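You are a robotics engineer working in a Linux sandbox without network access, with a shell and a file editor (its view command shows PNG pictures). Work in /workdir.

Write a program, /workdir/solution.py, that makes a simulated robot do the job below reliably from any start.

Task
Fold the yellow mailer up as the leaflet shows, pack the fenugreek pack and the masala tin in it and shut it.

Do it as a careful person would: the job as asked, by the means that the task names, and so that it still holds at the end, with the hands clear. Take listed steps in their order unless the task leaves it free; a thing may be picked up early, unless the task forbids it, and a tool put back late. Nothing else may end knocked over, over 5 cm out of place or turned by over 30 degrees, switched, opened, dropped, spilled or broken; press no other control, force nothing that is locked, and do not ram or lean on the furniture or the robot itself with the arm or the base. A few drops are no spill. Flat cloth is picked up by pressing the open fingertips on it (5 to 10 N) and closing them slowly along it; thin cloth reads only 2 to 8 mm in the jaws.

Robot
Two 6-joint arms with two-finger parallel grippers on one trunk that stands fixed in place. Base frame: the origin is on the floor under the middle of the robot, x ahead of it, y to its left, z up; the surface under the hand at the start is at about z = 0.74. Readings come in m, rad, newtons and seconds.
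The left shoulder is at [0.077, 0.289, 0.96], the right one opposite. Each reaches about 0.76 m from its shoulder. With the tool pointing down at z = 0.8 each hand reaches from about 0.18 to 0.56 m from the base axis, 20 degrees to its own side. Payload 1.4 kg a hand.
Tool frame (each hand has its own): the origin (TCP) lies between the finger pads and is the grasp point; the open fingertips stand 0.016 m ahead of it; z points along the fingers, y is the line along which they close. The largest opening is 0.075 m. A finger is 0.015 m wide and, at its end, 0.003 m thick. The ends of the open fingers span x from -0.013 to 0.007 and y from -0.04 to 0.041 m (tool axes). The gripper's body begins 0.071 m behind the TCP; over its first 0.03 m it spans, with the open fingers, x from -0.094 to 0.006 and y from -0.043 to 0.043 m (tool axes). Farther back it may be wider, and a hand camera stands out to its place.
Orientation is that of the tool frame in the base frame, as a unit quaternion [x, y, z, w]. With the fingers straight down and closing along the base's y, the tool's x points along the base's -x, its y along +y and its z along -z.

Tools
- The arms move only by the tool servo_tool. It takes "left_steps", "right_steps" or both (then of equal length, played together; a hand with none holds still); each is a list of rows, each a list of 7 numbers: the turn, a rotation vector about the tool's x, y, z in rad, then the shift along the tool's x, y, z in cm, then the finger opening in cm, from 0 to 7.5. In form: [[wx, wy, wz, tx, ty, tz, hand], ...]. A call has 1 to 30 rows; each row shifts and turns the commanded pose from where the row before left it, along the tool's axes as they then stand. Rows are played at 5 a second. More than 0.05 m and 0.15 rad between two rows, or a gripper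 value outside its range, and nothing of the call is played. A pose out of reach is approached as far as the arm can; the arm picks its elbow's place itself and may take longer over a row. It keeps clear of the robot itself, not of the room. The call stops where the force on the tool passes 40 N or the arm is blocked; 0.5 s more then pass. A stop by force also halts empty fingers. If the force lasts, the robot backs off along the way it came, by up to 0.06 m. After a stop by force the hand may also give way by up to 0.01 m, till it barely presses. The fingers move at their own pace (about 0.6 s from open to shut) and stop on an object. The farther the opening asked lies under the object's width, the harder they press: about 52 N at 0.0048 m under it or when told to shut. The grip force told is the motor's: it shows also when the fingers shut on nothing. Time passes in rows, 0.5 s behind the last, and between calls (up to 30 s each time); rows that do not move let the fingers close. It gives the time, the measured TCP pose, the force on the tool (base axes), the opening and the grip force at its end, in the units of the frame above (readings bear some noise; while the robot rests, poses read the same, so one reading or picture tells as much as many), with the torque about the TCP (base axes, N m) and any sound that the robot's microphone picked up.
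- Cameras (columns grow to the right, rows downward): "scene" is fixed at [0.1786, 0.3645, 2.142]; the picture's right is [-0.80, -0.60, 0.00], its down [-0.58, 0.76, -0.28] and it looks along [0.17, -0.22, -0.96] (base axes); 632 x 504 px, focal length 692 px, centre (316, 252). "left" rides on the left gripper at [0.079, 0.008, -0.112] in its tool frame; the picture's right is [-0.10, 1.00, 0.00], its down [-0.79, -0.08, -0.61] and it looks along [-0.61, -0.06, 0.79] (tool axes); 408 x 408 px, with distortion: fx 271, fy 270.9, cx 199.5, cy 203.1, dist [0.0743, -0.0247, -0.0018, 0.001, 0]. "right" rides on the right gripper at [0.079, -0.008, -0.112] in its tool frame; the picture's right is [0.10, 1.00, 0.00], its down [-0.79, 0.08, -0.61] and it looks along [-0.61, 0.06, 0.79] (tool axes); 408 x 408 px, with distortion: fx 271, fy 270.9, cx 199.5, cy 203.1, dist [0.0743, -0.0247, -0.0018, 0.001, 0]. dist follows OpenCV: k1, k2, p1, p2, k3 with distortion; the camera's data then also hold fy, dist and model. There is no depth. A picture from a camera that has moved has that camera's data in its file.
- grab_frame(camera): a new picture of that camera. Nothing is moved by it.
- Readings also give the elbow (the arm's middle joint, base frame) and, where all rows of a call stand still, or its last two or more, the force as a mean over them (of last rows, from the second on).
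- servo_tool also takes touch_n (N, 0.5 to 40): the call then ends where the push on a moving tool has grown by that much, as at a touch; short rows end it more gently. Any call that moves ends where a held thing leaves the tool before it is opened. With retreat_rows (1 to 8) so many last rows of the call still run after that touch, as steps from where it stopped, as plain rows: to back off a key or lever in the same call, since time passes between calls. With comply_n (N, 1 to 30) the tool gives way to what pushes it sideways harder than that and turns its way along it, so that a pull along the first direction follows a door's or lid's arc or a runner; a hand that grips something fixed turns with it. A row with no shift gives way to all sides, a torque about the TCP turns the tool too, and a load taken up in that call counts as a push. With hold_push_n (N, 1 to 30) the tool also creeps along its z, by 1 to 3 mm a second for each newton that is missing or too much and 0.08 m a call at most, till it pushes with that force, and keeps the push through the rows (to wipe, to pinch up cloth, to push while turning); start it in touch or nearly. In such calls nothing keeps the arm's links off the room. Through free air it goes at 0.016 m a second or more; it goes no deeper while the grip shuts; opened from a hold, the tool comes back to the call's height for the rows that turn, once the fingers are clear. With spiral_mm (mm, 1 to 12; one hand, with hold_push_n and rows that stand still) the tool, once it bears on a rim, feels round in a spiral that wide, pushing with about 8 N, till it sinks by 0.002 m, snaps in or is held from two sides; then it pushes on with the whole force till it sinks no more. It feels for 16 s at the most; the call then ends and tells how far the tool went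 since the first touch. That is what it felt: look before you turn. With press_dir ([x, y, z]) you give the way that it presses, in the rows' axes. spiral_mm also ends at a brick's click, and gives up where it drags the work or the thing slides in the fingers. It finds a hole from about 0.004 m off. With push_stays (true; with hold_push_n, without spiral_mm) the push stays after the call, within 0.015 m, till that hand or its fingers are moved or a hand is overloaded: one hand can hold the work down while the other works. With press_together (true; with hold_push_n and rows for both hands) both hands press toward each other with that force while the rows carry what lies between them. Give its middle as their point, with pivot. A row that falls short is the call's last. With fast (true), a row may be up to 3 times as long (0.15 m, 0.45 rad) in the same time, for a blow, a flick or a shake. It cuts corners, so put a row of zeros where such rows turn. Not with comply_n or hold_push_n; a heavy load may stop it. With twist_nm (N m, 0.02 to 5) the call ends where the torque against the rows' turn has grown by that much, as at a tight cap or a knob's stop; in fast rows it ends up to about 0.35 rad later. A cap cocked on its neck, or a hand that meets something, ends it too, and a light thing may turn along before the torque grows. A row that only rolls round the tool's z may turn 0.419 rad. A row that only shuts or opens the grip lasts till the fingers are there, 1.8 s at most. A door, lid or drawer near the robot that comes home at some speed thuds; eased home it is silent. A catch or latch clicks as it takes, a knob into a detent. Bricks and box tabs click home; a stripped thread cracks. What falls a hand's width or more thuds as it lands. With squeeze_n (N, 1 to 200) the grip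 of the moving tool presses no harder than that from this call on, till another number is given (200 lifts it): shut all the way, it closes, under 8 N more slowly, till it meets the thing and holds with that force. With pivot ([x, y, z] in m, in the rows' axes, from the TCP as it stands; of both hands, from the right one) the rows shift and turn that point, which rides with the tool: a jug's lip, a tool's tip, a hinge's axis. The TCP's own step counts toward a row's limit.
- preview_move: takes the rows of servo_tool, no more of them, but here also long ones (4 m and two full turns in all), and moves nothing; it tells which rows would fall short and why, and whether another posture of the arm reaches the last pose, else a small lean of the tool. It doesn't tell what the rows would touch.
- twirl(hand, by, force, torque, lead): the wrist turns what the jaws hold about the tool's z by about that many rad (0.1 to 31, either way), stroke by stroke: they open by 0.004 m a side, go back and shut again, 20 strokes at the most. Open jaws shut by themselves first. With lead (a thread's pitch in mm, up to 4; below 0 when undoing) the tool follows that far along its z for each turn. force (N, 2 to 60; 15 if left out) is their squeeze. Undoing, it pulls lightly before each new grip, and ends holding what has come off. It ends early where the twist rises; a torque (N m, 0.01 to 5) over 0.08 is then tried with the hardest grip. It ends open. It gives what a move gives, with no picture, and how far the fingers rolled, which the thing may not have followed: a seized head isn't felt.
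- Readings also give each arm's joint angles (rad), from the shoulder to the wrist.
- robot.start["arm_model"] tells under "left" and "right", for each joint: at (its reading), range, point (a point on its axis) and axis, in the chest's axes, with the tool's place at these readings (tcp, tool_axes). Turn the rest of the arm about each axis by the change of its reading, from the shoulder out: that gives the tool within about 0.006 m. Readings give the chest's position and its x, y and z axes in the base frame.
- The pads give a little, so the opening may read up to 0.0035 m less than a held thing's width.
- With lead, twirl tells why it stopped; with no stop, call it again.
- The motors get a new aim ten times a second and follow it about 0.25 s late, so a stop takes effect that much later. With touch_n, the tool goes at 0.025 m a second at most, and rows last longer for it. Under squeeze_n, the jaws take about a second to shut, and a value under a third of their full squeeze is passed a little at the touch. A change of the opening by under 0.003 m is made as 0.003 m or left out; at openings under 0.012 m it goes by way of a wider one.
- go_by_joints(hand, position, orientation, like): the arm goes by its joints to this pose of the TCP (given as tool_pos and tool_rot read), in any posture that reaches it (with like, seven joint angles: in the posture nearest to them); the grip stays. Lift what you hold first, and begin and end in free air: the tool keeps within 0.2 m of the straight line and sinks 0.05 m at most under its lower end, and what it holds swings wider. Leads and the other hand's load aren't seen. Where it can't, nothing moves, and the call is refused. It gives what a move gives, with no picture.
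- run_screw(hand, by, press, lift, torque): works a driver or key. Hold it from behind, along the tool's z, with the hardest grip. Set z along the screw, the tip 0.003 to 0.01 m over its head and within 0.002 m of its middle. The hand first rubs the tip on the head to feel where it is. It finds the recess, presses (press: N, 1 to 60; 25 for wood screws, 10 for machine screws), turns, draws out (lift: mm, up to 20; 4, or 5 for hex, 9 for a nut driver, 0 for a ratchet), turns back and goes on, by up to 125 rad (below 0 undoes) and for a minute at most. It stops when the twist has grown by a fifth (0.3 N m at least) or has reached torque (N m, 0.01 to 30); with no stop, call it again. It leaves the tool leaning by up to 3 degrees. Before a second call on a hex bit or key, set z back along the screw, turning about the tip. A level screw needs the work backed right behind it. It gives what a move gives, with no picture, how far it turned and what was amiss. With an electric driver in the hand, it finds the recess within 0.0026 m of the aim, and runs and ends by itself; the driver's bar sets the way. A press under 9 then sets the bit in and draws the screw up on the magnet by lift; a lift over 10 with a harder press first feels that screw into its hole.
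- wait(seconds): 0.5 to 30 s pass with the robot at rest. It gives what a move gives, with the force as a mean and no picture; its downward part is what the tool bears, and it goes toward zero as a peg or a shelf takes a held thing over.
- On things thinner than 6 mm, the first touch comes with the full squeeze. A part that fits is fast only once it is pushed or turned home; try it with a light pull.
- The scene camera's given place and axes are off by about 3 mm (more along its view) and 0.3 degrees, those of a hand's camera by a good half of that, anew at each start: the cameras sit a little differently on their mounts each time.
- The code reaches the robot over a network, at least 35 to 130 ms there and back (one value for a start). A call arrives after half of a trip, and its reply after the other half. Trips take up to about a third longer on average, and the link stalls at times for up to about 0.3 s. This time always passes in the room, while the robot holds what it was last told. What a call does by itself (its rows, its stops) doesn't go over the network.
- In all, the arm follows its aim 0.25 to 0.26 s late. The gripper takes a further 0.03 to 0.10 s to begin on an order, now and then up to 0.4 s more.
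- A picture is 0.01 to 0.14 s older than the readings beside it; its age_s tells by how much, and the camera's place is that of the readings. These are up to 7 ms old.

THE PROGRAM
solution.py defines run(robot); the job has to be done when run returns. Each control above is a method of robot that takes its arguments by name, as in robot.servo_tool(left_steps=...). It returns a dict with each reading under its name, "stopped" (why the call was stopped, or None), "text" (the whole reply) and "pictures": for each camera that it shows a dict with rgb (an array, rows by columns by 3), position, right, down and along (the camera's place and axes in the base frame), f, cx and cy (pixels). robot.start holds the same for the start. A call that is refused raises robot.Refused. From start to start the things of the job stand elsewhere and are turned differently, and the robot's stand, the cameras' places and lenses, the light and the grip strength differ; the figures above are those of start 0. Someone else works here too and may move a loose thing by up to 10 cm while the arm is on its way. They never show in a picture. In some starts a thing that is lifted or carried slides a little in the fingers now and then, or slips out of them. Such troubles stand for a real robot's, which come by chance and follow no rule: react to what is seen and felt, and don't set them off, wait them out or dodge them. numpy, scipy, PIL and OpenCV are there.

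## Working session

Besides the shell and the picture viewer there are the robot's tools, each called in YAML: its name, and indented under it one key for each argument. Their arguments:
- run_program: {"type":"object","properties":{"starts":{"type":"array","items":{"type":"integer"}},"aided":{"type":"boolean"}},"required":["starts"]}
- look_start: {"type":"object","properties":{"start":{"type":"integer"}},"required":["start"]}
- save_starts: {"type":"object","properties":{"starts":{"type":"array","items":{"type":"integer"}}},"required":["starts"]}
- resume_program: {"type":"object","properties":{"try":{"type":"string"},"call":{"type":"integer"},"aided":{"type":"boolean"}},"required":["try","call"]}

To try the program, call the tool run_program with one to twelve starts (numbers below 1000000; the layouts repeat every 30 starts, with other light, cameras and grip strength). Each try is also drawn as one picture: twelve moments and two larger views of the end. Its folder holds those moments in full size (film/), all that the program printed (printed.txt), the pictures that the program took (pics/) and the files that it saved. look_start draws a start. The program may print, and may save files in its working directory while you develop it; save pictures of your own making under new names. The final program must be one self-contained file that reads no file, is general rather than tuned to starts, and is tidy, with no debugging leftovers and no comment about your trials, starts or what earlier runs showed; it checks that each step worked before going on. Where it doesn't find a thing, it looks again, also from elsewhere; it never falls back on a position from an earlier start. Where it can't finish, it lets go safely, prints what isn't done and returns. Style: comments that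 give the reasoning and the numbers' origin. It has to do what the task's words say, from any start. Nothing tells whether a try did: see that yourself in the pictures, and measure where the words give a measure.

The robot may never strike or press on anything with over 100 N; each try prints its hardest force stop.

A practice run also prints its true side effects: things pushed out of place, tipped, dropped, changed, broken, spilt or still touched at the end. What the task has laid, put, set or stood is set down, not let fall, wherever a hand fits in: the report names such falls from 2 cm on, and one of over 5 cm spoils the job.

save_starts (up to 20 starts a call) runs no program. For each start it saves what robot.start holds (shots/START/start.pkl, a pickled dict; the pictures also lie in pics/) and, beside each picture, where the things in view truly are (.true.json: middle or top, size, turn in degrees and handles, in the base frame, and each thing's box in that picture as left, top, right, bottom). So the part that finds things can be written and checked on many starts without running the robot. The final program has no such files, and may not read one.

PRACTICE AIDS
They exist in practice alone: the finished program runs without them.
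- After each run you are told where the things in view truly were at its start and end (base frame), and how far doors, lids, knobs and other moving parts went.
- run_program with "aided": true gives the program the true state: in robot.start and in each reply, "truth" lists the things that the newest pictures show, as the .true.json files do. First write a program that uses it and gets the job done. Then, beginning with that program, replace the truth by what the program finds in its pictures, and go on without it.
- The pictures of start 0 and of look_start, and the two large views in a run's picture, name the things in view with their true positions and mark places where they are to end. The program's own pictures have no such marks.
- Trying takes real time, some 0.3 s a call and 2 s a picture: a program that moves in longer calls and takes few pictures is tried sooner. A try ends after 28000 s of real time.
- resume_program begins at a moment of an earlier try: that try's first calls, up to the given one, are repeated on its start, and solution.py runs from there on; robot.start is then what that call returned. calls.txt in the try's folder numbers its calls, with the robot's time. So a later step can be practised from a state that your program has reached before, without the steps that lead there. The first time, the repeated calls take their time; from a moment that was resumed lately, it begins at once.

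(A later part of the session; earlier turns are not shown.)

```bash
cd /workdir; cat src/e_job.py; cat dev/d_aid.py; cat dev/z_run.py; cat dev/x.py; cat mk.sh o.sh
```

```text
# ---------------------------------------------------------------- the job
FRONT, BACK = 'front wall', 'back wall'
SIGN = {LEFT: -1, RIGHT: 1}
FLOOR_SPOTS = [(u, v, 0) for u in (-80, -40, 0, 40, 80) for v in (-30, 0, 25)]
WALL_SPOTS = [(u, v, 0) for u in (-158, 158) for v in (-25, 0, 20)]
PLACES = np.array([(x, y, yaw) for x in range(320, 440, 20) for y in range(-40, 370, 40) for yaw in range(-120, -59, 10)], float)
HOME = np.array([365, 80, -84])


class Job(Sight):
    def plan(self, work, hold=None):
        """Choose hand and ways.  Where the box lies badly for all of them, it is first drawn to a better place."""
        for attempt in range(3):
            best = choose(self.box, work, hold)
            if attempt == 2 or (best and best[0] > work.merit.max() + (hold.merit.max() - 1.3 if hold else 0) + 0.5):
                break
            place = self.better_place(work, hold, best[0] + 0.2 if best else -9)
            if place is None:
                break
            self.drag(place)
        if best is None:
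            raise Trouble('no way to get at it')
        note('plan %.2f %s room %.0f' % (best[0], best[1], work.room[best[2]]), hold and self.tell(hold.poses[best[3], 0]), self.tell(work.poses[best[2], 1]))
        _, side, i, j = best
        return self.hands[side], i, j

    def better_place(self, work, hold, least):
        places = np.array([place for place in PLACES if self.fits(place)]).reshape(-1, 3)
        toll = sum(np.linalg.norm((places - to) * (1, 1, 3), axis=1) for to in (place_of(self.box), HOME)) / 500
        hope = [max(work.hope(side, lying(*place)) for side in SIDES) for place in places] - toll
        best, worth = None, -9
        for i in np.argsort(-hope)[:16]:
            found = choose(lying(*places[i]), work, hold, 0.13)
            if found and found[0] > least and found[0] - toll[i] > worth:
                best, worth = places[i], found[0] - toll[i]
        return best

    def drag(self, place):
        """Draw the blank over the table by its front wall."""
        note('drag', place_of(self.box), place)
        ways = pinch_ways(FRONT, [self.angles, self.angles])
        for share in (1, 0.6, 0.3):
            goal = place_of(self.box) + (place - place_of(self.box)) * share
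            found = []
            for side in SIDES:
                there = {i: (score, q) for score, i, q in ways.ranked(side, lying(*goal), 0.08)}
                found += [(score + there[i][0], side, i) for score, i, q in ways.ranked(side, self.box, 0.08)
                          if i in there and abs(q - there[i][1]).max() < 2]
            if found:
                break
        else:
            raise Trouble('no way to draw the blank along')
        _, side, i = max(found)
        hand, poses = self.hands[side], ways.poses[i]
        self.travel(hand, self.box @ poses[0], 44)
        self.look(hand)
        self.pinch(hand, poses[1], poses[2])
        steps = [inverse(self.box) @ lying(*p) for p in np.linspace(place_of(self.box), goal, 4)]
        self.move(hand, [step @ poses[2] for step in steps], step=16, swing=0.06)
        self.box = lying(*goal)
        self.let_go(hand, poses[2])
        self.review()

    def pinch(self, hand, near, held, force=NO_FORCE):
        self.move(hand, [near], step=15, hold=1)
        self.move(hand, [(near, 16), (held, 0, force)], step=5, hold=4, squeeze_n=40)
        if hand.width < 1:
            raise Trouble('the jaws shut on nothing')

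    def let_go(self, hand, pose):
        self.move(hand, [(pose, 40)] * 4 + [pose @ shift(-45 * Z)], hold=0)

    def park(self):
        """Both hands off to their sides, where they hide nothing; the one that lies on top goes first."""
        for hand in sorted(self.hands.values(), key=lambda hand: -hand.pose()[2, 3]):
            pose = shift((270, -SIGN[hand.side] * 400, 930)) @ upright(180, 0, 0)
            if np.linalg.norm(hand.pose()[:3, 3] - pose[:3, 3]) > 40:
                self.travel(hand, pose, hand.opening)

    def review(self):
        self.park()
        self.survey()

    def pin(self, hand, pose):
        self.travel(hand, self.box @ shift(25 * Z) @ pose, 0)
        self.look(hand)
        self.move(hand, [shift(8 * Z) @ pose, pose], hold=1)
        self.move(hand, [(pose, 0, -5 * Z), (pose, 0, -10 * Z), (pose, 0, -16 * Z)])

    def unpin(self, hand):
        pose = self.at(hand)
        self.move(hand, [(pose, 0, -8 * Z), pose, shift(20 * Z) @ pose], hold=0)

    def bite(self, name, places, width, touching, risen):
        ways = bite_ways(name, {**self.angles, name: risen}, places, width, touching)
        hand, i, _ = self.plan(ways)
        bite = ways.details[i]
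        self.travel(hand, self.box @ bite.pose(-2.3, 25 + width * sin(risen)), bite.opening)
        self.look(hand)
        self.move(hand, [bite.pose(-2.3, 9)], step=20)
        self.settle(hand)
        point = TIP + Y * bite.inward * (11 if risen < 4 else 22)
        down, press = bite.pose(-2.3, 2.5), -16 * Z
        self.move(hand, [down, (down, None, -3 * Z)], point, hold=1)
        self.move(hand, [(bite.pose(-2.3, 4), None, press / 2), (bite.pose(-2.3, 4), None, press)], point, hold=0)
        self.move(hand, [(bite.pose(-2.3, 4), bite.edge - 9, press)], point, squeeze_n=8)
        shut = hand.width + 2
        point = TIP + Y * bite.inward * shut / 2
        inset = (bite.point - moved(self.at(hand), point)) @ bite.out
        for tilt, squeeze in ((10, 9), (42, 13 if risen < 20 else 9)):
            self.move(hand, [(bite.pose(tilt, 3.5, shut, inset), None, press)], point, swing=0.03, hold=0, squeeze_n=squeeze)
        self.move(hand, [(bite.pose(42, 4, shut, inset), 75, -5 * Z)], point, hold=3)
        self.move(hand, [bite.pose(42, 4, shut, inset), bite.pose(34, 25, shut, inset + 4), bite.pose(10, 65)], point)
        self.review()

    def fold(self, name, changes, entry, also, holds, dwell, back, press=0):
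        """Pinch a panel and carry it through these changes of the creases, then part of the way back."""
        path = [dict(self.angles)] + [{**self.angles, **change} for change in changes]
        entry = {**self.angles, **entry}
        work = pinch_ways(name, path, entry, also)
        hold = holds and hold_ways(path, holds)
        hand, i, j = self.plan(work, hold)
        helper = self.hands[other(hand.side)]
        if hold:
            self.pin(helper, hold.poses[j, 0])
        self.travel(hand, self.box @ work.poses[i, 0], 44)
        self.look(hand)
        self.pinch(hand, *work.poses[i, 1:3], -press * Z)
        parts = np.linspace(0, 1, 13)
        arc = [folded(between([entry] + path[1:], part))[INDEX[name]] @ work.details[i] for part in parts]
        self.move(hand, [(pose, 0, -press * Z) for pose in arc[1:]], step=14)
        self.wait(dwell)
        arc = [pose for pose, part in zip(arc, parts) if part >= back][::-1]
        self.move(hand, [(pose, 0, -press / 2 * Z) for pose in arc])
        self.let_go(hand, arc[-1])
        if hold:
            self.unpin(helper)
        self.review()

    def push(self, name, changes, spots, holds, dwell, touching=(), spring=65, sways=((0, 0),)):
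        path = [dict(self.angles)] + [{**self.angles, **change} for change in changes]
        work = push_ways(name, path, spots, touching, sways)
        hold = hold_ways(path, holds)
        hand, i, j = self.plan(work, hold)
        holder = self.hands[other(hand.side)]
        self.pin(holder, hold.poses[j, 0])
        self.travel(hand, self.box @ work.poses[i, 0], 0)
        self.look(hand)
        self.move(hand, [work.poses[i, 1]], step=15, hold=0)
        span = max(goal - path[0].get(key, 0) for key, goal in changes[-1].items())
        parts = np.linspace(0, 1, int(span / 8) + 2)
        arc = [pushing(name, path, *work.details[i], part) for part in parts]
        self.move(hand, arc, step=14)
        self.wait(dwell)
        back = [pose for pose, part in zip(arc, parts) if (1 - part) * span < spring + 15][::-1]
        self.move(hand, back + [back[-1] @ shift(-45 * Z)], hold=0)
        self.unpin(holder)
        self.review()

    def ear(self, side, wall):
        s, name, up = SIGN[side], f'{side} {wall.split()[0]} ear', self.angles[wall]
        start = self.angles.get(name, 0)
        changes = [{name: start + (142 - start) * part, wall: up + give} for part, give in ((.25, 4), (.5, 1), (.75, -4), (1, -8))]
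        if wall == FRONT:
            spots, sways = [((s * 143, -84), (s * 138, -84))], [(0, 0), (-25 * s, 0)]
        else:
            spots, sways = [((s * 147, 98), (s * 143, 98))], [(-30 * s, -25), (-50 * s, -20)]
        self.push(name, changes, spots, FLOOR_SPOTS + [(-s * 125, v, 0.5) for v in (-20, 10)], 8, (), 60, sways)

    def nudge(self, wall, to=100):
        if wall == FRONT:
            self.fold(FRONT, [{FRONT: to}], {}, (), None, 2, 0.4, 3)
        else:
            self.fold('flap', [{BACK: 95, 'lid': self.angles.get('lid', 0) + 20, 'flap': 10}], {}, (), None, 8, 0.2, 3)

    def roll(self, side):
        work = roll_ways(side, self.angles)
        hold = hold_ways([stage[0] for stage in work.stages[1:]],
                         [(-SIGN[side] * u, v, u / 100) for u in (20, 40, 60) for v in (-25, 0, 25)])
        hand, i, j = self.plan(work, hold)
        holder, roll = self.hands[other(hand.side)], work.details[i]
        self.pin(holder, hold.poses[j, 0])
        self.travel(hand, self.box @ work.poses[i, 0], roll.at(0)[1])
        self.look(hand)
        self.settle(hand)
        last = len(roll.keys) - 1
        self.move(hand, [roll.at(step)[:2] for step in np.arange(0, last - 1, 0.2)], step=12, hold=0, squeeze_n=200)
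        self.move(hand, [roll.at(step)[:2] for step in np.linspace(last - 1, last, 7)], hold=0, squeeze_n=30)
        end = roll.at(last)[0]
        self.move(hand, [(end, 0)], hold=8, squeeze_n=30)
        self.move(hand, [(end, hand.width + 20)] * 4 + [end @ shift(-70 * Z)], hold=0, squeeze_n=200)
        self.unpin(holder)
        self.review()


# ---- development stand-in for the sight layer: box pose and angles from the truth
import sys,os,glob,pickle
sys.path.insert(0,'/workdir/dev')
import card as _card, vis0 as _vis
np.set_printoptions(precision=1,suppress=True,linewidth=170)
_out=open('out.txt','w'); LOG=[]
def note(*a): print(*[x for x in a if x is not None],file=_out,flush=True)
def _short(n): return ''.join(w[0] for w in n.split()).upper()
def _old(n): return {'flap':'TF','floor':'B'}.get(n,_short(n.replace('wing','lid wing')))
class Spy:
    def __init__(s,robot): s.r=robot; s.start=robot.start; s.Refused=robot.Refused; s.n=0; s.ang={}; s.things={}; s.box=None; s.tilt=None; s.take(robot.start); s.last=robot.start
    def take(s,r):
        for t in r.get('truth',[]):
            k=t['name'].replace('yellow mailer ','').replace('lid wing','wing').replace('tuck ',''); s.things[k]=t
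            if 'now' in t: s.ang[k]=t['now']
            if k=='yellow mailer': s.box=lying(t['centre'][0]*1000,t['centre'][1]*1000,t['yaw']); s.tilt=t.get('tilt'); s.z=t['centre'][2]*1000
    def __getattr__(s,k):
        def call(**kw):
            r=getattr(s.r,k)(**kw); s.n+=1; s.take(r)
            if k=='grab_frame': LOG.append((s.n,kw['camera'],{a:b for a,b in s.last.items() if a!='pictures'},r,dict(s.ang),s.box))
            else:
                s.last=r; extra=[l for l in r['text'].split('\n') if not l.startswith(('t:','left_','right_','left joints','right joints','chest','stops so'))]
                if extra or r['stopped']: note(s.n,'!!',extra)
            return r
        return call
class Sight(Rig):
    loud=True; said={}
    def keep(s):
        os.makedirs('st',exist_ok=True); d={k:v for k,v in s.__dict__.items() if k not in('robot','hands')}
        pickle.dump((d,{h:v.__dict__ for h,v in s.hands.items()},(s.robot.ang,s.robot.things)),open('st/%d.pkl'%s.robot.n,'wb'))
    def load(s,run,call):
        d,hs,(a,t)=pickle.load(open(glob.glob('/workdir/runs/%03d_*'%run)[0]+'/st/%d.pkl'%call,'rb')); s.__dict__.update(d)
        for h in hs: s.hands[h].__dict__.update(hs[h])
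        s.robot.ang=dict(a); s.robot.things=t; s.robot.n=call; s.robot.box=s.box; s.robot.take(s.robot.start); s.said={}
    def tell(s,P): z=-P[:3,2]; return '[%.0f %.0f %.0f h%.0f l%.0f,%.0f]'%(*moved(P,TIP),np.degrees(np.arctan2(P[1,0],P[0,0])),np.degrees(np.arcsin(z[0])),np.degrees(np.arcsin(z[1])))
    def news(s):
        r=s.robot; o=[]; d=place_of(inverse(s.box)@r.box)
        if abs(d).max()>1.6: o.append('B(%.0f %.0f %.0f)'%tuple(d))
        if getattr(r,'tilt',None): o.append('tilt%s'%r.tilt)
        ch={k:v for k,v in r.ang.items() if abs(v-s.said.get(k,0))>1.5}; s.said={**s.said,**ch}
        return ' '.join(o+['%s=%.0f'%(_old(k),v) for k,v in ch.items()])
    fine=0; snap=()
    def move(s,hand,stops,*a,**k):
        if s.fine and len(stops)>4 and not getattr(s,'dry',0):
            for i in range(0,len(stops),s.fine):
                s.move(hand,stops[i:i+s.fine],*a,**{**k,'hold':0})
                for c in s.snap: s.robot.grab_frame(camera=hand.side if c=='w' else c)
            return
        try: super().move(hand,stops,*a,**k)
        finally:
            s.keep(); n=s.news()
            if (s.loud and not getattr(s,'dry',0)) or '=' in n: note(s.robot.n,hand.side[0],'%.0f %.0f %.0f'%tuple(moved(s.at(hand),TIP)),'F %.0f %.0f %.0f'%tuple(hand.force@s.box[:3,:3]),'w%.0f'%hand.width,n)
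    def travel(s,hand,*a,**k): n=s.robot.n; super().travel(hand,*a,**k); s.keep()
    def route(s,hand,end,opening):
        try: return super().route(hand,end,opening)
        except Trouble:
            th=moved(s.box,cloud(s.angles)); th=th[th[:,2]>TABLE+4]
            for q,w in((hand.goal,hand.opening),(end,opening)):
                P,pt=forward(hand.side,q); loc=moved(inverse(hand.true(P)),th)
                note(' route',s.tell(inverse(s.box)@P),'room %.0f body %.0f finger %.0f links %.0f trunk %.0f joint %.0f arms %.0f'%(s.room(hand,q,th,w),body_gap(loc).min(),finger_gap(loc,w).min(),cKDTree(th).query(bones(pt)[6:])[0].min()-40,trunk_gap(P)+15,np.minimum(q-LOW,HIGH-q).min()*300,arms_gap(hand.side,q,s.hands[other(hand.side)].q)))
            raise
    def wait(s,t): super().wait(t); s.keep()
    def survey(s):
        s.robot.grab_frame(camera='scene')
        if getattr(s,'dry',0): s.robot.box=s.box; s.robot.ang.update(s.angles)
        n=s.news(); s.box=s.robot.box; s.angles={k:v for k,v in s.robot.ang.items()}; s.keep(); note(s.robot.n,'== t=%.0f'%s.robot.last['t'],place_of(s.box),n)
    def look(s,hand):
        cam=s.robot.grab_frame(camera=hand.side)['pictures'][hand.side]; s.box=s.robot.box
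        if cam is None: return
        R0,p0=_vis.campose(cam); M=inverse(hand.read_pose)@frame(R0,p0*1000); Rt,pt=M[:3,:3],M[:3,3]+hand.seat; P=s.at(hand); ang={_old(k):v for k,v in s.robot.ang.items()}
        def model(x): Rn=from_rotvec(np.radians(x[:3]))@P[:3,:3]; return Rn@Rt,P[:3,3]+x[3:6]+Rn@pt,ang
        x,sc,good,al,sd,dbg=_card.fit(cam,model,[1.5]*3+[6]*3,(24,16,10,6,4,3,3),_card.yellowness(cam['rgb']),_card.own_mask(cam,Rt,pt,hand.width))
        Rb=s.box[:3,:3]; hand.offset=hand.offset+Rb@x[3:]; hand.twist=Rb@from_rotvec(np.radians(x[:3]))@Rb.T@hand.twist; s.keep()
        note(s.robot.n,'look',hand.side[0],x,'sd%.1f'%sd[3:].max(),'%d/%d'%(good.sum(),al.sum()))
    def fits(s,p): return 315<=p[0]<=405 and p[1]>=0
    def play(s,hand,rows,*a,**k):
        super().play(hand,rows,*a,**k)
        if getattr(s,'hist',None) is not None: s.hist.append(((hand.goal-hand.q)@levers(hand.side,hand.q,TIP)@s.box[:3,:3]*1000).round().astype(int).tolist())
    def settle(s,hand,*a,**k):
        s.hist=[((hand.goal-hand.q)@levers(hand.side,hand.q,TIP)@s.box[:3,:3]*1000).round().astype(int).tolist()]; super().settle(hand,*a,**k)
        if len(s.hist)>2: note(s.robot.n,'settle',str(s.hist).replace(' ',''))
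        s.hist=None
def run(robot):
    g=Job(Spy(robot))
    try: main(g)
    except Trouble as e: note('TROUBLE',e); g.keep()
    finally: pickle.dump((robot.start,LOG),open('log.pkl','wb'))
def expect(g,**k):
    if getattr(g,'dry',0): g.angles.update({a.replace('_',' '):v for a,v in k.items()}); g.robot.ang.update(g.angles)
def main(g):
    g.load(58,346); g.loud=False; g.fine=0
    g.review(); expect(g,right_outer_wall=52,right_inner_wall=65)
    g.nudge(BACK); expect(g,back_wall=81,lid=15)
    g.loud=True; g.fine=4; g.snap='w'
    g.roll(RIGHT)
cd /workdir; cat src/a_*.py src/b_*.py src/c_*.py dev/d_aid.py src/e_*.py dev/z_run.py dev/x.py > solution.py; python3 dev/dry.py "$@" 2>&1 | grep -v '^ *[~^]' | tail -n ${N:-14}
cat $(ls -d /workdir/runs/*|tail -1)/out.txt
```

```bash
cd /workdir; cat dev/card.py; cat dev/vis0.py; cat dev/dry.py; cat dev/feas.py; cat dev/show.py; cat dev/ov.py; cat dev/top.py; grep -n "def cal" -A22 dev/rig5.py; cat util.py; ls runs | tail -30
```

```text
import numpy as np, cv2
from kin0 import *
rad=np.radians
def unit(v): v=np.asarray(v,float); return v/np.maximum(np.linalg.norm(v,axis=-1,keepdims=True),1e-12)
def both(h): return h+[(-u,v) for u,v in h[::-1]]
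EAR=[(100,66),(153,66),(157,70),(157,106),(133,119),(100,122)]
PAN={'B':(None,None,None,both([(103.2,-61.5),(103.2,61.5)])),
 'FW':('B',(0,-61.5),(0,-1),both([(100,-61.5),(100,-124.5)])),
 'BW':('B',(0,61.5),(0,1),both([(100,61.5),(100,125)])),
 'L':('BW',(0,125),(0,1),both([(92,125),(92,243)])),
 'TF':('L',(0,243),(0,1),both([(87,243),(87,280),(81,294),(67,300)]))}
for n,s in(('R',1),('L',-1)):
    m=lambda P:[(s*u,v) for u,v in P]
    PAN[n+'FE']=('FW',(s*100,-94),(s,0),m([(u,-v) for u,v in EAR])); PAN[n+'BE']=('BW',(s*100,94),(s,0),m(EAR))
    PAN[n+'OW']=('B',(s*103.2,0),(s,0),m([(103.2,-61.5),(166.3,-61.5),(166.3,61.5),(103.2,61.5)]))
    PAN[n+'WT']=(n+'OW',(s*166.3,0),(s,0),m([(166.3,-58.5),(173,-58.5),(173,58.5),(166.3,58.5)]))
    PAN[n+'IW']=(n+'WT',(s*173,0),(s,0),m([(173,-58.5),(235,-56),(235,56),(173,58.5)]))
    PAN[n+'LW']=('L',(s*92,198),(s,0),m([(92,125),(110,135),(130,156),(146,180),(146,217),(92,236)]))
NAMES=list(PAN)
def ccw(P):
    P=np.array(P,float); e=np.roll(P,-1,0); return P if (P[:,0]*e[:,1]-P[:,1]*e[:,0]).sum()>0 else P[::-1]
POLY={k:ccw(v[3]) for k,v in PAN.items()}
SLOTS=[ccw([(su*94,sv*18),(su*100,sv*18),(su*100,sv*45),(su*94,sv*45)])[::-1] for su in(1,-1) for sv in(1,-1)]
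def frames(ang):
    T={}
    for k,(par,p,o,_) in PAN.items():
        if par is None: T[k]=(np.eye(3),np.zeros(3)); continue
        R=rv(np.array([o[1],-o[0],0])*rad(ang.get(k,0))); p=np.array([*p,0.]); Rp,tp=T[par]; T[k]=(Rp@R,tp+Rp@(p-R@p))
    return np.array([T[k][0] for k in NAMES]),np.array([T[k][1] for k in NAMES])
def at(ang,k,u,v,w=0): R,t=frames(ang); i=NAMES.index(k); return R[i]@[u,v,w]+t[i]
def outline(d=4):
    P=[];N=[];I=[]
    for i,poly in [(i,POLY[k]) for i,k in enumerate(NAMES)]+[(0,s) for s in SLOTS]:
        for a,b in zip(poly,np.roll(poly,-1,0)):
            l=np.linalg.norm(b-a); n=int(l/d); t=(b-a)/l
            for f in (np.arange(n)+.5)/n:
                p=a+(b-a)*f
                if NAMES[i]=='FW' and abs(p[0])<12 and p[1]<-100: continue
                if NAMES[i][1:]=='IW' and abs(p[0])>234 and 16<abs(p[1])<47: continue
                P.append([*p,0]); N.append([t[1],-t[0],0]); I.append(i)
    return np.array(P),np.array(N),np.array(I)
EP,EN,EI=outline()
SIDE={k:(lambda e:(np.c_[e[:,1],-e[:,0]],(np.c_[e[:,1],-e[:,0]]*P).sum(1)))(unit(np.roll(P,-1,0)-P)) for k,P in POLY.items()}
def hits(T,eye,D,grow=0):
    "distance along each ray to each panel, inf where it misses"
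    out=np.full((len(D),len(NAMES)),np.inf)
    for i,k in enumerate(NAMES):
        e=(eye-T[1][i])@T[0][i]; d=D@T[0][i]; s=(1.5*np.sign(e[2])-e[2])/np.where(abs(d[:,2])<1e-9,1e-9,d[:,2]); X=e[:2]+d[:,:2]*s[:,None]
        ok=(s>0)&(X@SIDE[k][0].T-SIDE[k][1]<grow).all(1); out[ok,i]=s[ok]
    return out
def project(cam,d):
    z=np.maximum(d[...,2],1e-3); x=d[...,0]/z;y=d[...,1]/z
    if cam.get('dist') is not None:
        k1,k2,p1,p2,k3=cam['dist']; r2=np.minimum(x*x+y*y,1.6); g=1+k1*r2+k2*r2*r2+k3*r2**3
        x,y=x*g+2*p1*x*y+p2*(r2+2*x*x), y*g+p1*(r2+2*y*y)+2*p2*x*y
    return np.stack([cam['f']*x+cam['cx'],cam.get('fy',cam['f'])*y+cam['cy']],-1)
def yellowness(rgb):
    c=cv2.GaussianBlur(rgb.astype(np.float32),(0,0),.6); r,g,b=c[...,0],c[...,1],c[...,2]
    return np.clip((np.minimum(r,g*1.25)-b)/(np.maximum(r,g)*.6+90),0,1)
def sample(img,q,border=0): q=np.asarray(q,np.float32); return cv2.remap(img,q[...,0],q[...,1],cv2.INTER_LINEAR,borderValue=border)
def fit(cam,model,sig,reach,Y,seen,x=None):
    """model(x) -> (camera axes, camera place, angles) in the box frame; sig: prior spread of x; reach: search widths in px"""
    x=np.zeros(len(sig)) if x is None else np.array(x,float); sig=np.array(sig,float)
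    def pix(x,P,I):
        Rc,pc,ang=model(x); R,t=frames(ang); return project(cam,(np.einsum('nij,nj->ni',R[I],P)+t[I]-pc)@Rc)
    for it,r in enumerate(reach):
        if it%2==0:
            Rc,pc,ang=model(x); T=frames(ang); R,t=T[0][EI],T[1][EI]
            side=np.sign(((pc-t)*R[:,:,2]).sum(1)); P=EP+np.outer(side,[0,0,1.5]); X=np.einsum('nij,nj->ni',R,P)+t; D=unit(X-pc)
            N=np.einsum('nij,nj->ni',R,EN); out=unit(np.cross(np.cross(R[:,:,2],N),D)); out*=np.sign((out*N).sum(1))[:,None]
            H=np.minimum(hits(T,pc,unit(D+out*1.2/cam['f'])),hits(T,pc,unit(D+out*3/cam['f']))); H[np.arange(len(H)),EI]=np.inf
            q=project(cam,D@Rc); k=np.isinf(H.min(1))&(D@Rc[:,2]>.6)&(abs((D*R[:,:,2]).sum(1))>.08)
            k[k]=sample(seen,q[k][None])[0]>.9 if k.any() else []
            if k.sum()<8: return x,0,np.zeros(len(NAMES),int),np.zeros(len(NAMES),int),sig,None
            P,I=P[k],EI[k]; n=unit(project(cam,(D+out*1e-3)[k]@Rc)-q[k])
        q=pix(x,P,I); s=np.arange(-r-1,r+1.1,.5); S=q[:,None]+n[:,None]*s[None,:,None]
        pr=sample(Y,S); v=sample(seen,S)>.9; g=(pr[:,:-4]-pr[:,4:])*v[:,:-4]*v[:,4:]*(pr[:,4:]<.45); sm=s[2:-2]; ii=np.arange(len(q))
        j=np.clip(np.argmax(np.minimum(g,.3+.05*g)*np.exp(-.5*(sm/r)**2),1),1,len(sm)-2)
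        for _ in range(2): j=np.clip(j+np.argmax(np.c_[g[ii,j-1],g[ii,j],g[ii,j+1]],1)-1,1,len(sm)-2)
        a,b,c=g[ii,j-1],g[ii,j],g[ii,j+1]; off=sm[j]+.5*np.clip(.5*(a-c)/np.minimum(a-2*b+c,-1e-6),-1,1); ok=b>.12
        J=np.array([((pix(x+d,P,I)-q)*n).sum(1) for d in np.diag(sig*.01)]).T*100; c=max(.6,r/5); dx=np.zeros(len(x))
        for m in(4,2,1,1,1):
            w=ok/(1+((off-J@dx)/c/m)**2)/(c*3)**2; A=J.T@(J*w[:,None])+np.eye(len(x)); dx=np.linalg.solve(A,J.T@(w*off)-x/sig)
        x=x+dx*sig; res=off-J@dx
    good=ok&(abs(res)<1.5)
    return x,good.sum()-.3*(~good).sum(),np.bincount(I[good],minlength=len(NAMES)),np.bincount(I,minlength=len(NAMES)),np.sqrt(np.diag(np.linalg.inv(A)))*sig,(q,good)
SEC=[(16,-2,6,3),(4,-13,6,3.5),(-19,-30,7,7.5),(-43,-46,8,17),(-60,-80,8,24)]
def block(x0,x1,y0,y1,z0,z1): return np.array([(x,y,z) for x in(x0,x1) for y in(y0,y1) for z in(z0,z1)],float)
def hand_parts(w):
    o=[np.array([(x,s*(w/2+y),z) for z,x0,x1,t in(a,b) for x in(x0,x1) for y in(0,t)],float) for s in(1,-1) for a,b in zip(SEC,SEC[1:])]
    return o+[block(-94,8,-45,45,-101,-60)]
def own_mask(cam,Rm,pm,w):
    m=np.zeros(cam['rgb'].shape[:2],np.uint8)
    for V in hand_parts(w): cv2.fillConvexPoly(m,cv2.convexHull(project(cam,(V-pm)@Rm).round().astype(np.int32)),1)
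    m[300:]=1
    return 1-cv2.dilate(m,np.ones((15,15),np.uint8)).astype(np.float32)
import numpy as np, cv2
from kin0 import *
from scipy.optimize import least_squares
half=[(0,-114.5),(7,-117.5),(10,-124.5),(100,-124.5),(100,-122),(133,-119),(157,-106),(157,-70),(153,-66),(103,-66),(103,-61.5),(166.5,-61.5),(166.5,-58.5),(235,-56),(235,56),(166.5,58.5),(166.5,61.5),(103,61.5),(103,66),(153,66),(157,70),(157,106),(133,119),(100,122),(100,125),(92,125),(110,135),(130,156),(146,180),(146,217),(92,236),(92,243),(87,243),(87,280),(81,294),(67,300),(0,300)]
OUT=np.array(half+[(-u,v) for u,v in half[-2:0:-1]])/1000
SL=[np.array([(su*94,sv*18),(su*100,sv*18),(su*100,sv*45),(su*94,sv*45)][::(-1 if su*sv>0 else 1)])/1000 for su in (1,-1) for sv in (1,-1)]
def samples(polys,d=0.004):
    P=[];N=[];I=[]
    for k,poly in enumerate(polys):
        for i in range(len(poly)):
            a,b=poly[i],poly[(i+1)%len(poly)]; L=np.linalg.norm(b-a)
            if L<0.006: continue
            n=max(1,int(L/d)); t=(b-a)/L
            for f in (np.arange(n)+.5)/n: P.append(a+(b-a)*f); N.append([t[1],-t[0]]); I.append((k,i))
    return np.array(P),np.array(N),np.array(I)
def proj(cam,Rc,pc,P):
    d=(P-pc)@Rc; z=np.maximum(d[...,2],1e-3); x=d[...,0]/z;y=d[...,1]/z
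    if cam.get('dist') is not None:
        k1,k2,p1,p2,k3=cam['dist']; r2=np.minimum(x*x+y*y,1.6)
        g=1+k1*r2+k2*r2*r2+k3*r2**3
        x,y=x*g+2*p1*x*y+p2*(r2+2*x*x), y*g+p1*(r2+2*y*y)+2*p2*x*y
    return np.stack([cam['f']*x+cam['cx'],cam.get('fy',cam['f'])*y+cam['cy']],-1)
def campose(cam): return Rot.from_matrix(np.array([cam['right'],cam['down'],cam['along']]).T).as_matrix(),np.array(cam['position'])
def fit_flat(cam,Rb,pb,ranges=(40,30,20,12,8,5,4,3,3),vmax=1):
    Rc,pc=campose(cam); rgb=cv2.GaussianBlur(cam['rgb'].astype(np.float32),(0,0),0.7)
    Y=(np.minimum(rgb[...,0],rgb[...,1]*1.15)-rgb[...,2]); V=rgb.max(2)
    dark=cv2.dilate(cv2.morphologyEx((V<75).astype(np.uint8),cv2.MORPH_OPEN,np.ones((7,7),np.uint8)),np.ones((7,7),np.uint8)).astype(np.float32)
    P,N,I=samples([OUT]+SL); k=P[:,1]<vmax; P,N,I=P[k],N[k],I[k]; P3=np.c_[P,np.full(len(P),.0015)]@Rb.T+pb; N3=np.c_[N,np.zeros(len(P))]@Rb.T
    H,W=Y.shape
    for r in ranges:
        q=proj(cam,Rc,pc,P3); t=proj(cam,Rc,pc,P3+np.cross([0,0,1],N3)*1e-3)-q; t/=np.linalg.norm(t,axis=1)[:,None]+1e-9
        n=np.c_[t[:,1],-t[:,0]]; o=proj(cam,Rc,pc,P3+N3*1e-3)-q; sc=(n*o).sum(1); n*=np.sign(sc)[:,None]
        s=np.arange(-r-1,r+1.1,.5); S=(q[:,None]+n[:,None]*s[None,:,None]).astype(np.float32)
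        pr=cv2.remap(Y,S[...,0],S[...,1],cv2.INTER_LINEAR,borderMode=cv2.BORDER_REPLICATE); dk=cv2.remap(dark,S[...,0],S[...,1],cv2.INTER_NEAREST,borderValue=1)
        g=(pr[:,:-4]-pr[:,4:])*(dk[:,2:-2]<.5); sm=s[2:-2]
        k=np.argmax(g*np.exp(-.5*(sm/r/1.2)**2),1); k=np.clip(k,1,len(sm)-2); ii=np.arange(len(k))
        a,b,c=g[ii,k-1],g[ii,k],g[ii,k+1]; off=sm[k]+.5*np.clip(.5*(a-c)/(a-2*b+c-1e-6),-1,1)
        ok=(b>18)&(q[:,0]>2)&(q[:,0]<W-3)&(q[:,1]>2)&(q[:,1]<H-3)&(dk[:,len(s)//2]<.5)
        tg=q+n*off[:,None]
        f=lambda x:((proj(cam,rv(x[:3])@Rc,pc+x[3:],P3[ok])-tg[ok])*n[ok]).sum(1)
        x=least_squares(lambda x:np.r_[f(x),x[:3]*r*4,x[3:]*r*30],np.zeros(6),loss='cauchy',f_scale=max(.7,r/5)).x
        Rc=rv(x[:3])@Rc; pc=pc+x[3:]
    res=f(x)
    return Rc,pc,res,I[ok],-res/np.abs(sc[ok]),tg[ok]
def apex(cam,q):
    V=cam['rgb'].astype(np.float32)[...,:2].mean(2); x,y=np.round(q).astype(int); k=4
    w=cv2.resize(V[y-16:y+24,x-16:x+16],None,fx=k,fy=k,interpolation=cv2.INTER_CUBIC)
    lo,hi=np.percentile(w,3),np.median(w[:20]); 
    if hi-lo<50: return None
    m=(w<(lo+hi)/2).astype(np.uint8); m=cv2.morphologyEx(m,cv2.MORPH_OPEN,np.ones((7,7),np.uint8)); n,lab=cv2.connectedComponents(m)
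    b=np.bincount(lab[-1],minlength=2)[1:].argmax()+1; r,c=np.nonzero(lab==b)
    if len(r)==0 or r.min()<2: return None
    s=r<r.min()+4*k
    return np.array([x-16+(c[s].mean()+.5)/k-.5,y-16+(r.min())/k-.5])
def mount(r,h,cam):
    p=np.array(r[h+'_tool_pos']); R=Rot.from_quat(r[h+'_tool_rot']).as_matrix(); Rc,pc=campose(cam); Rm=R.T@Rc; pm=R.T@(pc-p); w=r[h+'_gripper_width']/2+.0015
    P=np.array([(.0065,s*w,.0153) for s in(-1,1)]); A=[apex(cam,q) for q in proj(cam,Rm,pm,P)]
    if any(a is None for a in A): return pm,None,None
    x=least_squares(lambda x:(proj(cam,Rm,pm+x,P)-A).ravel(),np.zeros(3)); return pm,x.x*1000,np.abs(x.fun).max()
# dry run: an ideal robot; the card does not move
import sys,os,pickle,runpy,glob,time,numpy as np
os.makedirs('/tmp/dry',exist_ok=True); os.chdir('/tmp/dry'); sys.path.insert(0,'/workdir')
from util import load
G=runpy.run_path('/workdir/solution.py'); st,tr=load(int(sys.argv[1]) if len(sys.argv)>1 else 19); st['truth']=[]
class Rb:
    start=st; Refused=Exception; T=0
    def servo_tool(s,**k): s.T+=.2*len(k.get('left_steps') or k.get('right_steps'))+.7; return dict(st,t=s.T,stopped=None,text='t:')
    def wait(s,seconds): s.T+=seconds; return dict(st,t=s.T,stopped=None,text='t:')
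    def grab_frame(s,camera): return {'pictures':{camera:None}}
def heard(s,r):
    for h in s.hands.values(): h.q=h.goal; h.read_pose=G['forward'](h.side,h.q)[0]; h.width=max(h.opening,3)
G['Rig'].heard=heard; G['Sight'].loud=False; G['Sight'].dry=True; rb=Rb(); t=time.time(); g=G['Job'](G['Spy'](rb))
try: G['main'](g); ok='dry ok'
except G['Trouble'] as e: ok='TROUBLE %s'%e
print(''.join(l for l in open('out.txt') if '==' not in l),end=''); print(ok,'%.0f s sim, %.0f s cpu'%(rb.T,time.time()-t))
import sys,time
exec(open('/workdir/src/a_geometry.py').read()+open('/workdir/src/b_ways.py').read())
np.set_printoptions(precision=1,suppress=True,linewidth=170)
def fmap(title,work,hold=None,yaws=(-105,-90,-70),xs=(330,365,400),ys=(0,80,160,240,320)):
    t=time.time(); o=[]
    for x in xs:
        o.append('  '.join(''.join((lambda b:'.' if b is None else (str.upper if b[0]>1.2 else str.lower)(b[1][0]))(choose(lying(x,y,yaw),work,hold)) for y in ys) for yaw in yaws))
    print('%-22s n=%d/%s room %.0f'%(title,len(work.room),hold and len(hold.room),work.room.max(initial=-9)),' | '.join(o),'%.1fs'%((time.time()-t)/len(xs)/len(ys)/len(yaws)),flush=True)
FLOOR=[(u,v,0) for u in(-80,-40,0,40,80) for v in(-30,25)]
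WALLS=[(u,v,.5) for u in(-135,135) for v in(-25,20)]
if __name__=='__main__':
    print('blocks: x 330|365|400; groups: yaw -105 -90 -70; chars: y 0..320')
    A={}; FW='front wall'; BW='back wall'
    fmap('FW bite',bite_ways(FW,A,(-60,-35,35,60),63,(FW,)))
    fmap('FW twist',pinch_ways(FW,[{FW:39},{FW:135}],{FW:70}))
    A={FW:79}; T=(BW,'left back ear','right back ear')
    for a in(0,14,25): fmap('BW bite %d'%a,bite_ways(BW,{**A,BW:a},(-111,111),59.5,T))
    fmap('rod 1',rod_ways({**A,BW:20},100),hold_ways([{**A,BW:a} for a in(20,70,100)],FLOOR))
    fmap('rod 2',rod_ways({**A,BW:40},140),hold_ways([{**A,BW:a} for a in(40,90,115,140)],FLOOR+WALLS))
    A[BW]=79
    for n in('left front ear','right front ear','left back ear','right back ear'):
        t=time.time(); P=[dict(A),{**A,n:135}]; w=pinch_ways(n,P); h=hold_ways([between(P,p) for p in(0,.5,1)],FLOOR); print('%.1f'%(time.time()-t),end=' '); fmap(n,w,h); A[n]=78
def why(options,stages,top=6):
    rows=[]
    for poses,c,d in options:
        r=[];o=[]
        for P,(ang,op,tch) in zip(poses,stages):
            pts=cloud(ang); k=pts[:,2]>2; loc=moved(inverse(P),pts[k]); pn=DOT_PANEL[k]; fr=~np.isin(pn,[INDEX[n] for n in tch])
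            b=body_gap(loc)-4.5; f=np.where(fr,finger_gap(loc,op)-1.5,99); t=moved(P,CORNERS)[:,2].min()-6
            m=min(b.min(),f.min(),t); r.append(m); sh=lambda n:''.join(w[0] for w in n.split())
            o.append('%.0f'%m+('' if m>8 else 'T' if m==t else 'b:'+sh(NAMES[pn[b.argmin()]]) if m==b.min() else 'f:'+sh(NAMES[pn[f.argmin()]])))
        rows.append((min(r),o,d))
    for m,o,d in sorted(rows,key=lambda r:-r[0])[:top]:
        print('  ',*o,*( (moved(d,TIP)[:2].round(),'dir %.0f'%np.degrees(np.arctan2(d[1,2],d[0,2])),'cam %.0f'%np.degrees(np.arctan2(d[1,0],d[0,0]))) if isinstance(d,np.ndarray) else (d,)))
def spy():
    f=Ways.__init__
    def init(self,*a): self.raw=a[:2]; f(self,*a)
    Ways.__init__=init
spy()
import sys,pickle,glob,cv2,numpy as np
# usage: show.py run call... [-c x0,y0,x1,y1] [-s scale] [-n cols]
a=sys.argv[1:]; crop=None; sc=1; nc=4
for f in ('-c','-s','-n'):
    if f in a:
        i=a.index(f); v=a[i+1]; del a[i:i+2]
        if f=='-c': crop=list(map(int,v.split(',')))
        if f=='-s': sc=float(v)
        if f=='-n': nc=int(v)
d=sorted(glob.glob('/workdir/runs/*'))[-1] if a[0]=='-' else sorted(glob.glob(f'/workdir/runs/{a[0].zfill(3)}*'))[0]
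LOG=pickle.load(open(d+'/log.pkl','rb'))[1]; ims=[]
for n,c,rd,r,ang,box,*_ in LOG:
    if len(a)>1 and str(n) not in a[1:]: continue
    cam=r['pictures'][c]; im=cam['rgb'][...,::-1]
    if c=='scene':
        sys.path.insert(0,'/workdir'); from util import project
        p=box[:3,3]/1000 if box is not None else np.array([.38,.1,.74]); q=project(cam,p+[.03,0,.03]); f=cam['f']/np.linalg.norm(p-cam['position'])
        k=408/(f*.56); im=cv2.warpAffine(im,np.array([[k,0,204-k*q[0]],[0,k,204-k*q[1]]]),(408,408),flags=cv2.INTER_CUBIC)
    if crop: im=im[crop[1]:crop[3],crop[0]:crop[2]]
    im=cv2.resize(im,None,fx=sc,fy=sc,interpolation=cv2.INTER_CUBIC); im=(255*(im/255.)**.8).astype(np.uint8)
    cv2.putText(im,f'{n} {c[0]}',(4,16),0,.55,(0,0,255),2); ims.append(im)
while len(ims)%nc and len(ims)>nc: ims.append(ims[0]*0)
cv2.imwrite('/workdir/v/a.png',np.vstack([np.hstack(ims[k:k+nc]) for k in range(0,len(ims),nc)]))
import sys,pickle,glob
exec(open('/workdir/src/a_geometry.py').read()); sys.path.insert(0,'/workdir')
from util import project
ims=[]
for run,call,side in eval(sys.argv[1]):
    LOG=pickle.load(open(glob.glob('/workdir/runs/%03d_*'%run)[0]+'/log.pkl','rb'))[1]
    n,c,rd,r,*_=[l for l in LOG if l[0]==call][0]; cam=r['pictures']['scene']; q=joints_of(side,rd); P,pt=forward(side,q)
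    A=spin(Z,q[0])@spin(Y,q[1:4].sum()); k=3.2; c0=project(cam,pt[3]/1000)
    im=cv2.warpAffine(cam['rgb'][...,::-1],np.array([[k,0,240-k*c0[0]],[0,k,240-k*c0[1]]]),(480,480),flags=cv2.INTER_CUBIC); im=(255*(im/255.)**.6).astype(np.uint8)
    px=lambda p:tuple(((project(cam,p/1000)-c0)*k+240).round().astype(int).tolist())
    for a,b in zip(pt,pt[1:]): cv2.line(im,px(a),px(b),(0,0,255),1)
    for p in pt: cv2.circle(im,px(p),3,(0,0,255),-1)
    for d in range(-120,121,20): cv2.circle(im,px(pt[3]+A[:,0]*d),2,(0,255,0) if d<0 else (255,0,0),-1)
    for lo,hi in (BOXES if 'BOXES' in globals() else eval(sys.argv[2]) if len(sys.argv)>2 else []):
        V=np.array([px(pt[3]+A@v) for v in lattice(lo,hi,999)]); cv2.polylines(im,[cv2.convexHull(V)],True,(0,255,255),1)
    for lo,hi in BLOCKS:
        V=np.array([px(moved(P,v)) for v in lattice(lo,hi,999)]); cv2.polylines(im,[cv2.convexHull(V)],True,(255,255,0),1)
    print(np.degrees(q).round(),'dip',np.degrees(q[1:4].sum()).round()); ims.append(im)
cv2.imwrite('/workdir/v/a.png',np.hstack(ims))
import sys; sys.path.insert(0,'/workdir')
from util import *
import cv2,numpy as np
def top(cam,k=5):
    X,Y=np.meshgrid(np.arange(900,50,-k),np.arange(800,-700,-k),indexing='ij'); q=project(cam,np.stack([X,Y,X*0+740],-1).reshape(-1,3)/1000).reshape(*X.shape,2).astype(np.float32)
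    return cv2.remap(cam['rgb'],q[...,0],q[...,1],cv2.INTER_AREA)
if __name__=='__main__':
    ims=[]
    for s in range(30):
        st,tr=load(s); im=top(st['pictures']['scene'])[...,::-1].copy(); cv2.putText(im,str(s),(3,14),0,.5,(0,0,255),2); ims.append(im)
    cv2.imwrite('/workdir/v/a.png',np.vstack([np.hstack(ims[i:i+5]) for i in range(0,30,5)]))
163:    def cal(s,h):
164-        cam=s.shot(h,'cal'); Rc,pc,res,*_=fit_flat(cam,s.Rb,s.pb); R0,p0=campose(cam); pm,Rm=s.read(h)
165-        e=mount(s.last,h,cam)[1]; p0=p0+Rm@e/1000; s.mnt[h]=e
166-        s.off[h]=(Rc@R0.T@(pm-p0)+pc-pm,Rc@R0.T); say('cal',h,s.off[h][0]*1000,np.median(abs(res)))
167-def run(robot):
168-    try: main(robot)
169-    except Halt: pass
170-    finally: pickle.dump((robot.start,LOG,MOV),open('log.pkl','wb'))
import json,pickle,cv2,numpy as np
def load(s):
    st=pickle.load(open(f'/workdir/shots/{s}/start.pkl','rb'))
    tr={}
    for c in ['left','right','scene']:
        for t in json.load(open(f'/workdir/shots/{s}/pics/000_{c}.true.json'))['things']: tr[t['name']]=t
    return st,tr
def project(cam,P):
    P=np.asarray(P,float); d=P-np.array(cam['position'])
    x=d@np.array(cam['right']); y=d@np.array(cam['down']); z=d@np.array(cam['along'])
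    x=x/z;y=y/z
    if cam.get('dist') is not None:
        k1,k2,p1,p2,k3=cam['dist']; r2=x*x+y*y
        g=1+k1*r2+k2*r2*r2+k3*r2**3
        x,y=x*g+2*p1*x*y+p2*(r2+2*x*x), y*g+p1*(r2+2*y*y)+2*p2*x*y
    return np.stack([cam['f']*x+cam['cx'],cam.get('fy',cam['f'])*y+cam['cy']],-1)
def boxframe(tr):
    a=np.array(tr['yellow mailer left inner wall']['pivot'])-np.array(tr['yellow mailer right inner wall']['pivot']) if 'yellow mailer left inner wall' in tr and 'yellow mailer right inner wall' in tr else None
    yaw=np.radians(tr['yellow mailer']['yaw']) if a is None else np.arctan2(-a[1],-a[0])
    c=np.array(tr['yellow mailer']['centre'])
    return c,yaw
def rectify(cam,c,yaw,z,xr=(-.27,.27),yr=(-.16,.34),res=0.0005,rgb=None):
    u=np.arange(xr[0],xr[1],res); v=np.arange(yr[1],yr[0],-res)
    U,V=np.meshgrid(u,v)
    P=np.stack([c[0]+U*np.cos(yaw)-V*np.sin(yaw),c[1]+U*np.sin(yaw)+V*np.cos(yaw),U*0+z],-1)
    q=project(cam,P).astype(np.float32)
    return cv2.remap(cam['rgb'] if rgb is None else rgb,q[...,0],q[...,1],cv2.INTER_CUBIC)
036_start19
037_start19
038_start19
039_start19
040_start19
041_start19
042_start19
043_start19
044_start19
045_start19
046_start19
047_start19
048_start19
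049_start19
050_start19
051_start19
052_start19
053_start19
054_start19
055_start19
056_start19
057_start19
058_start19
059_start19
059_start49
059_start79
060_start19
061_start19
062_start19
063_start19
```

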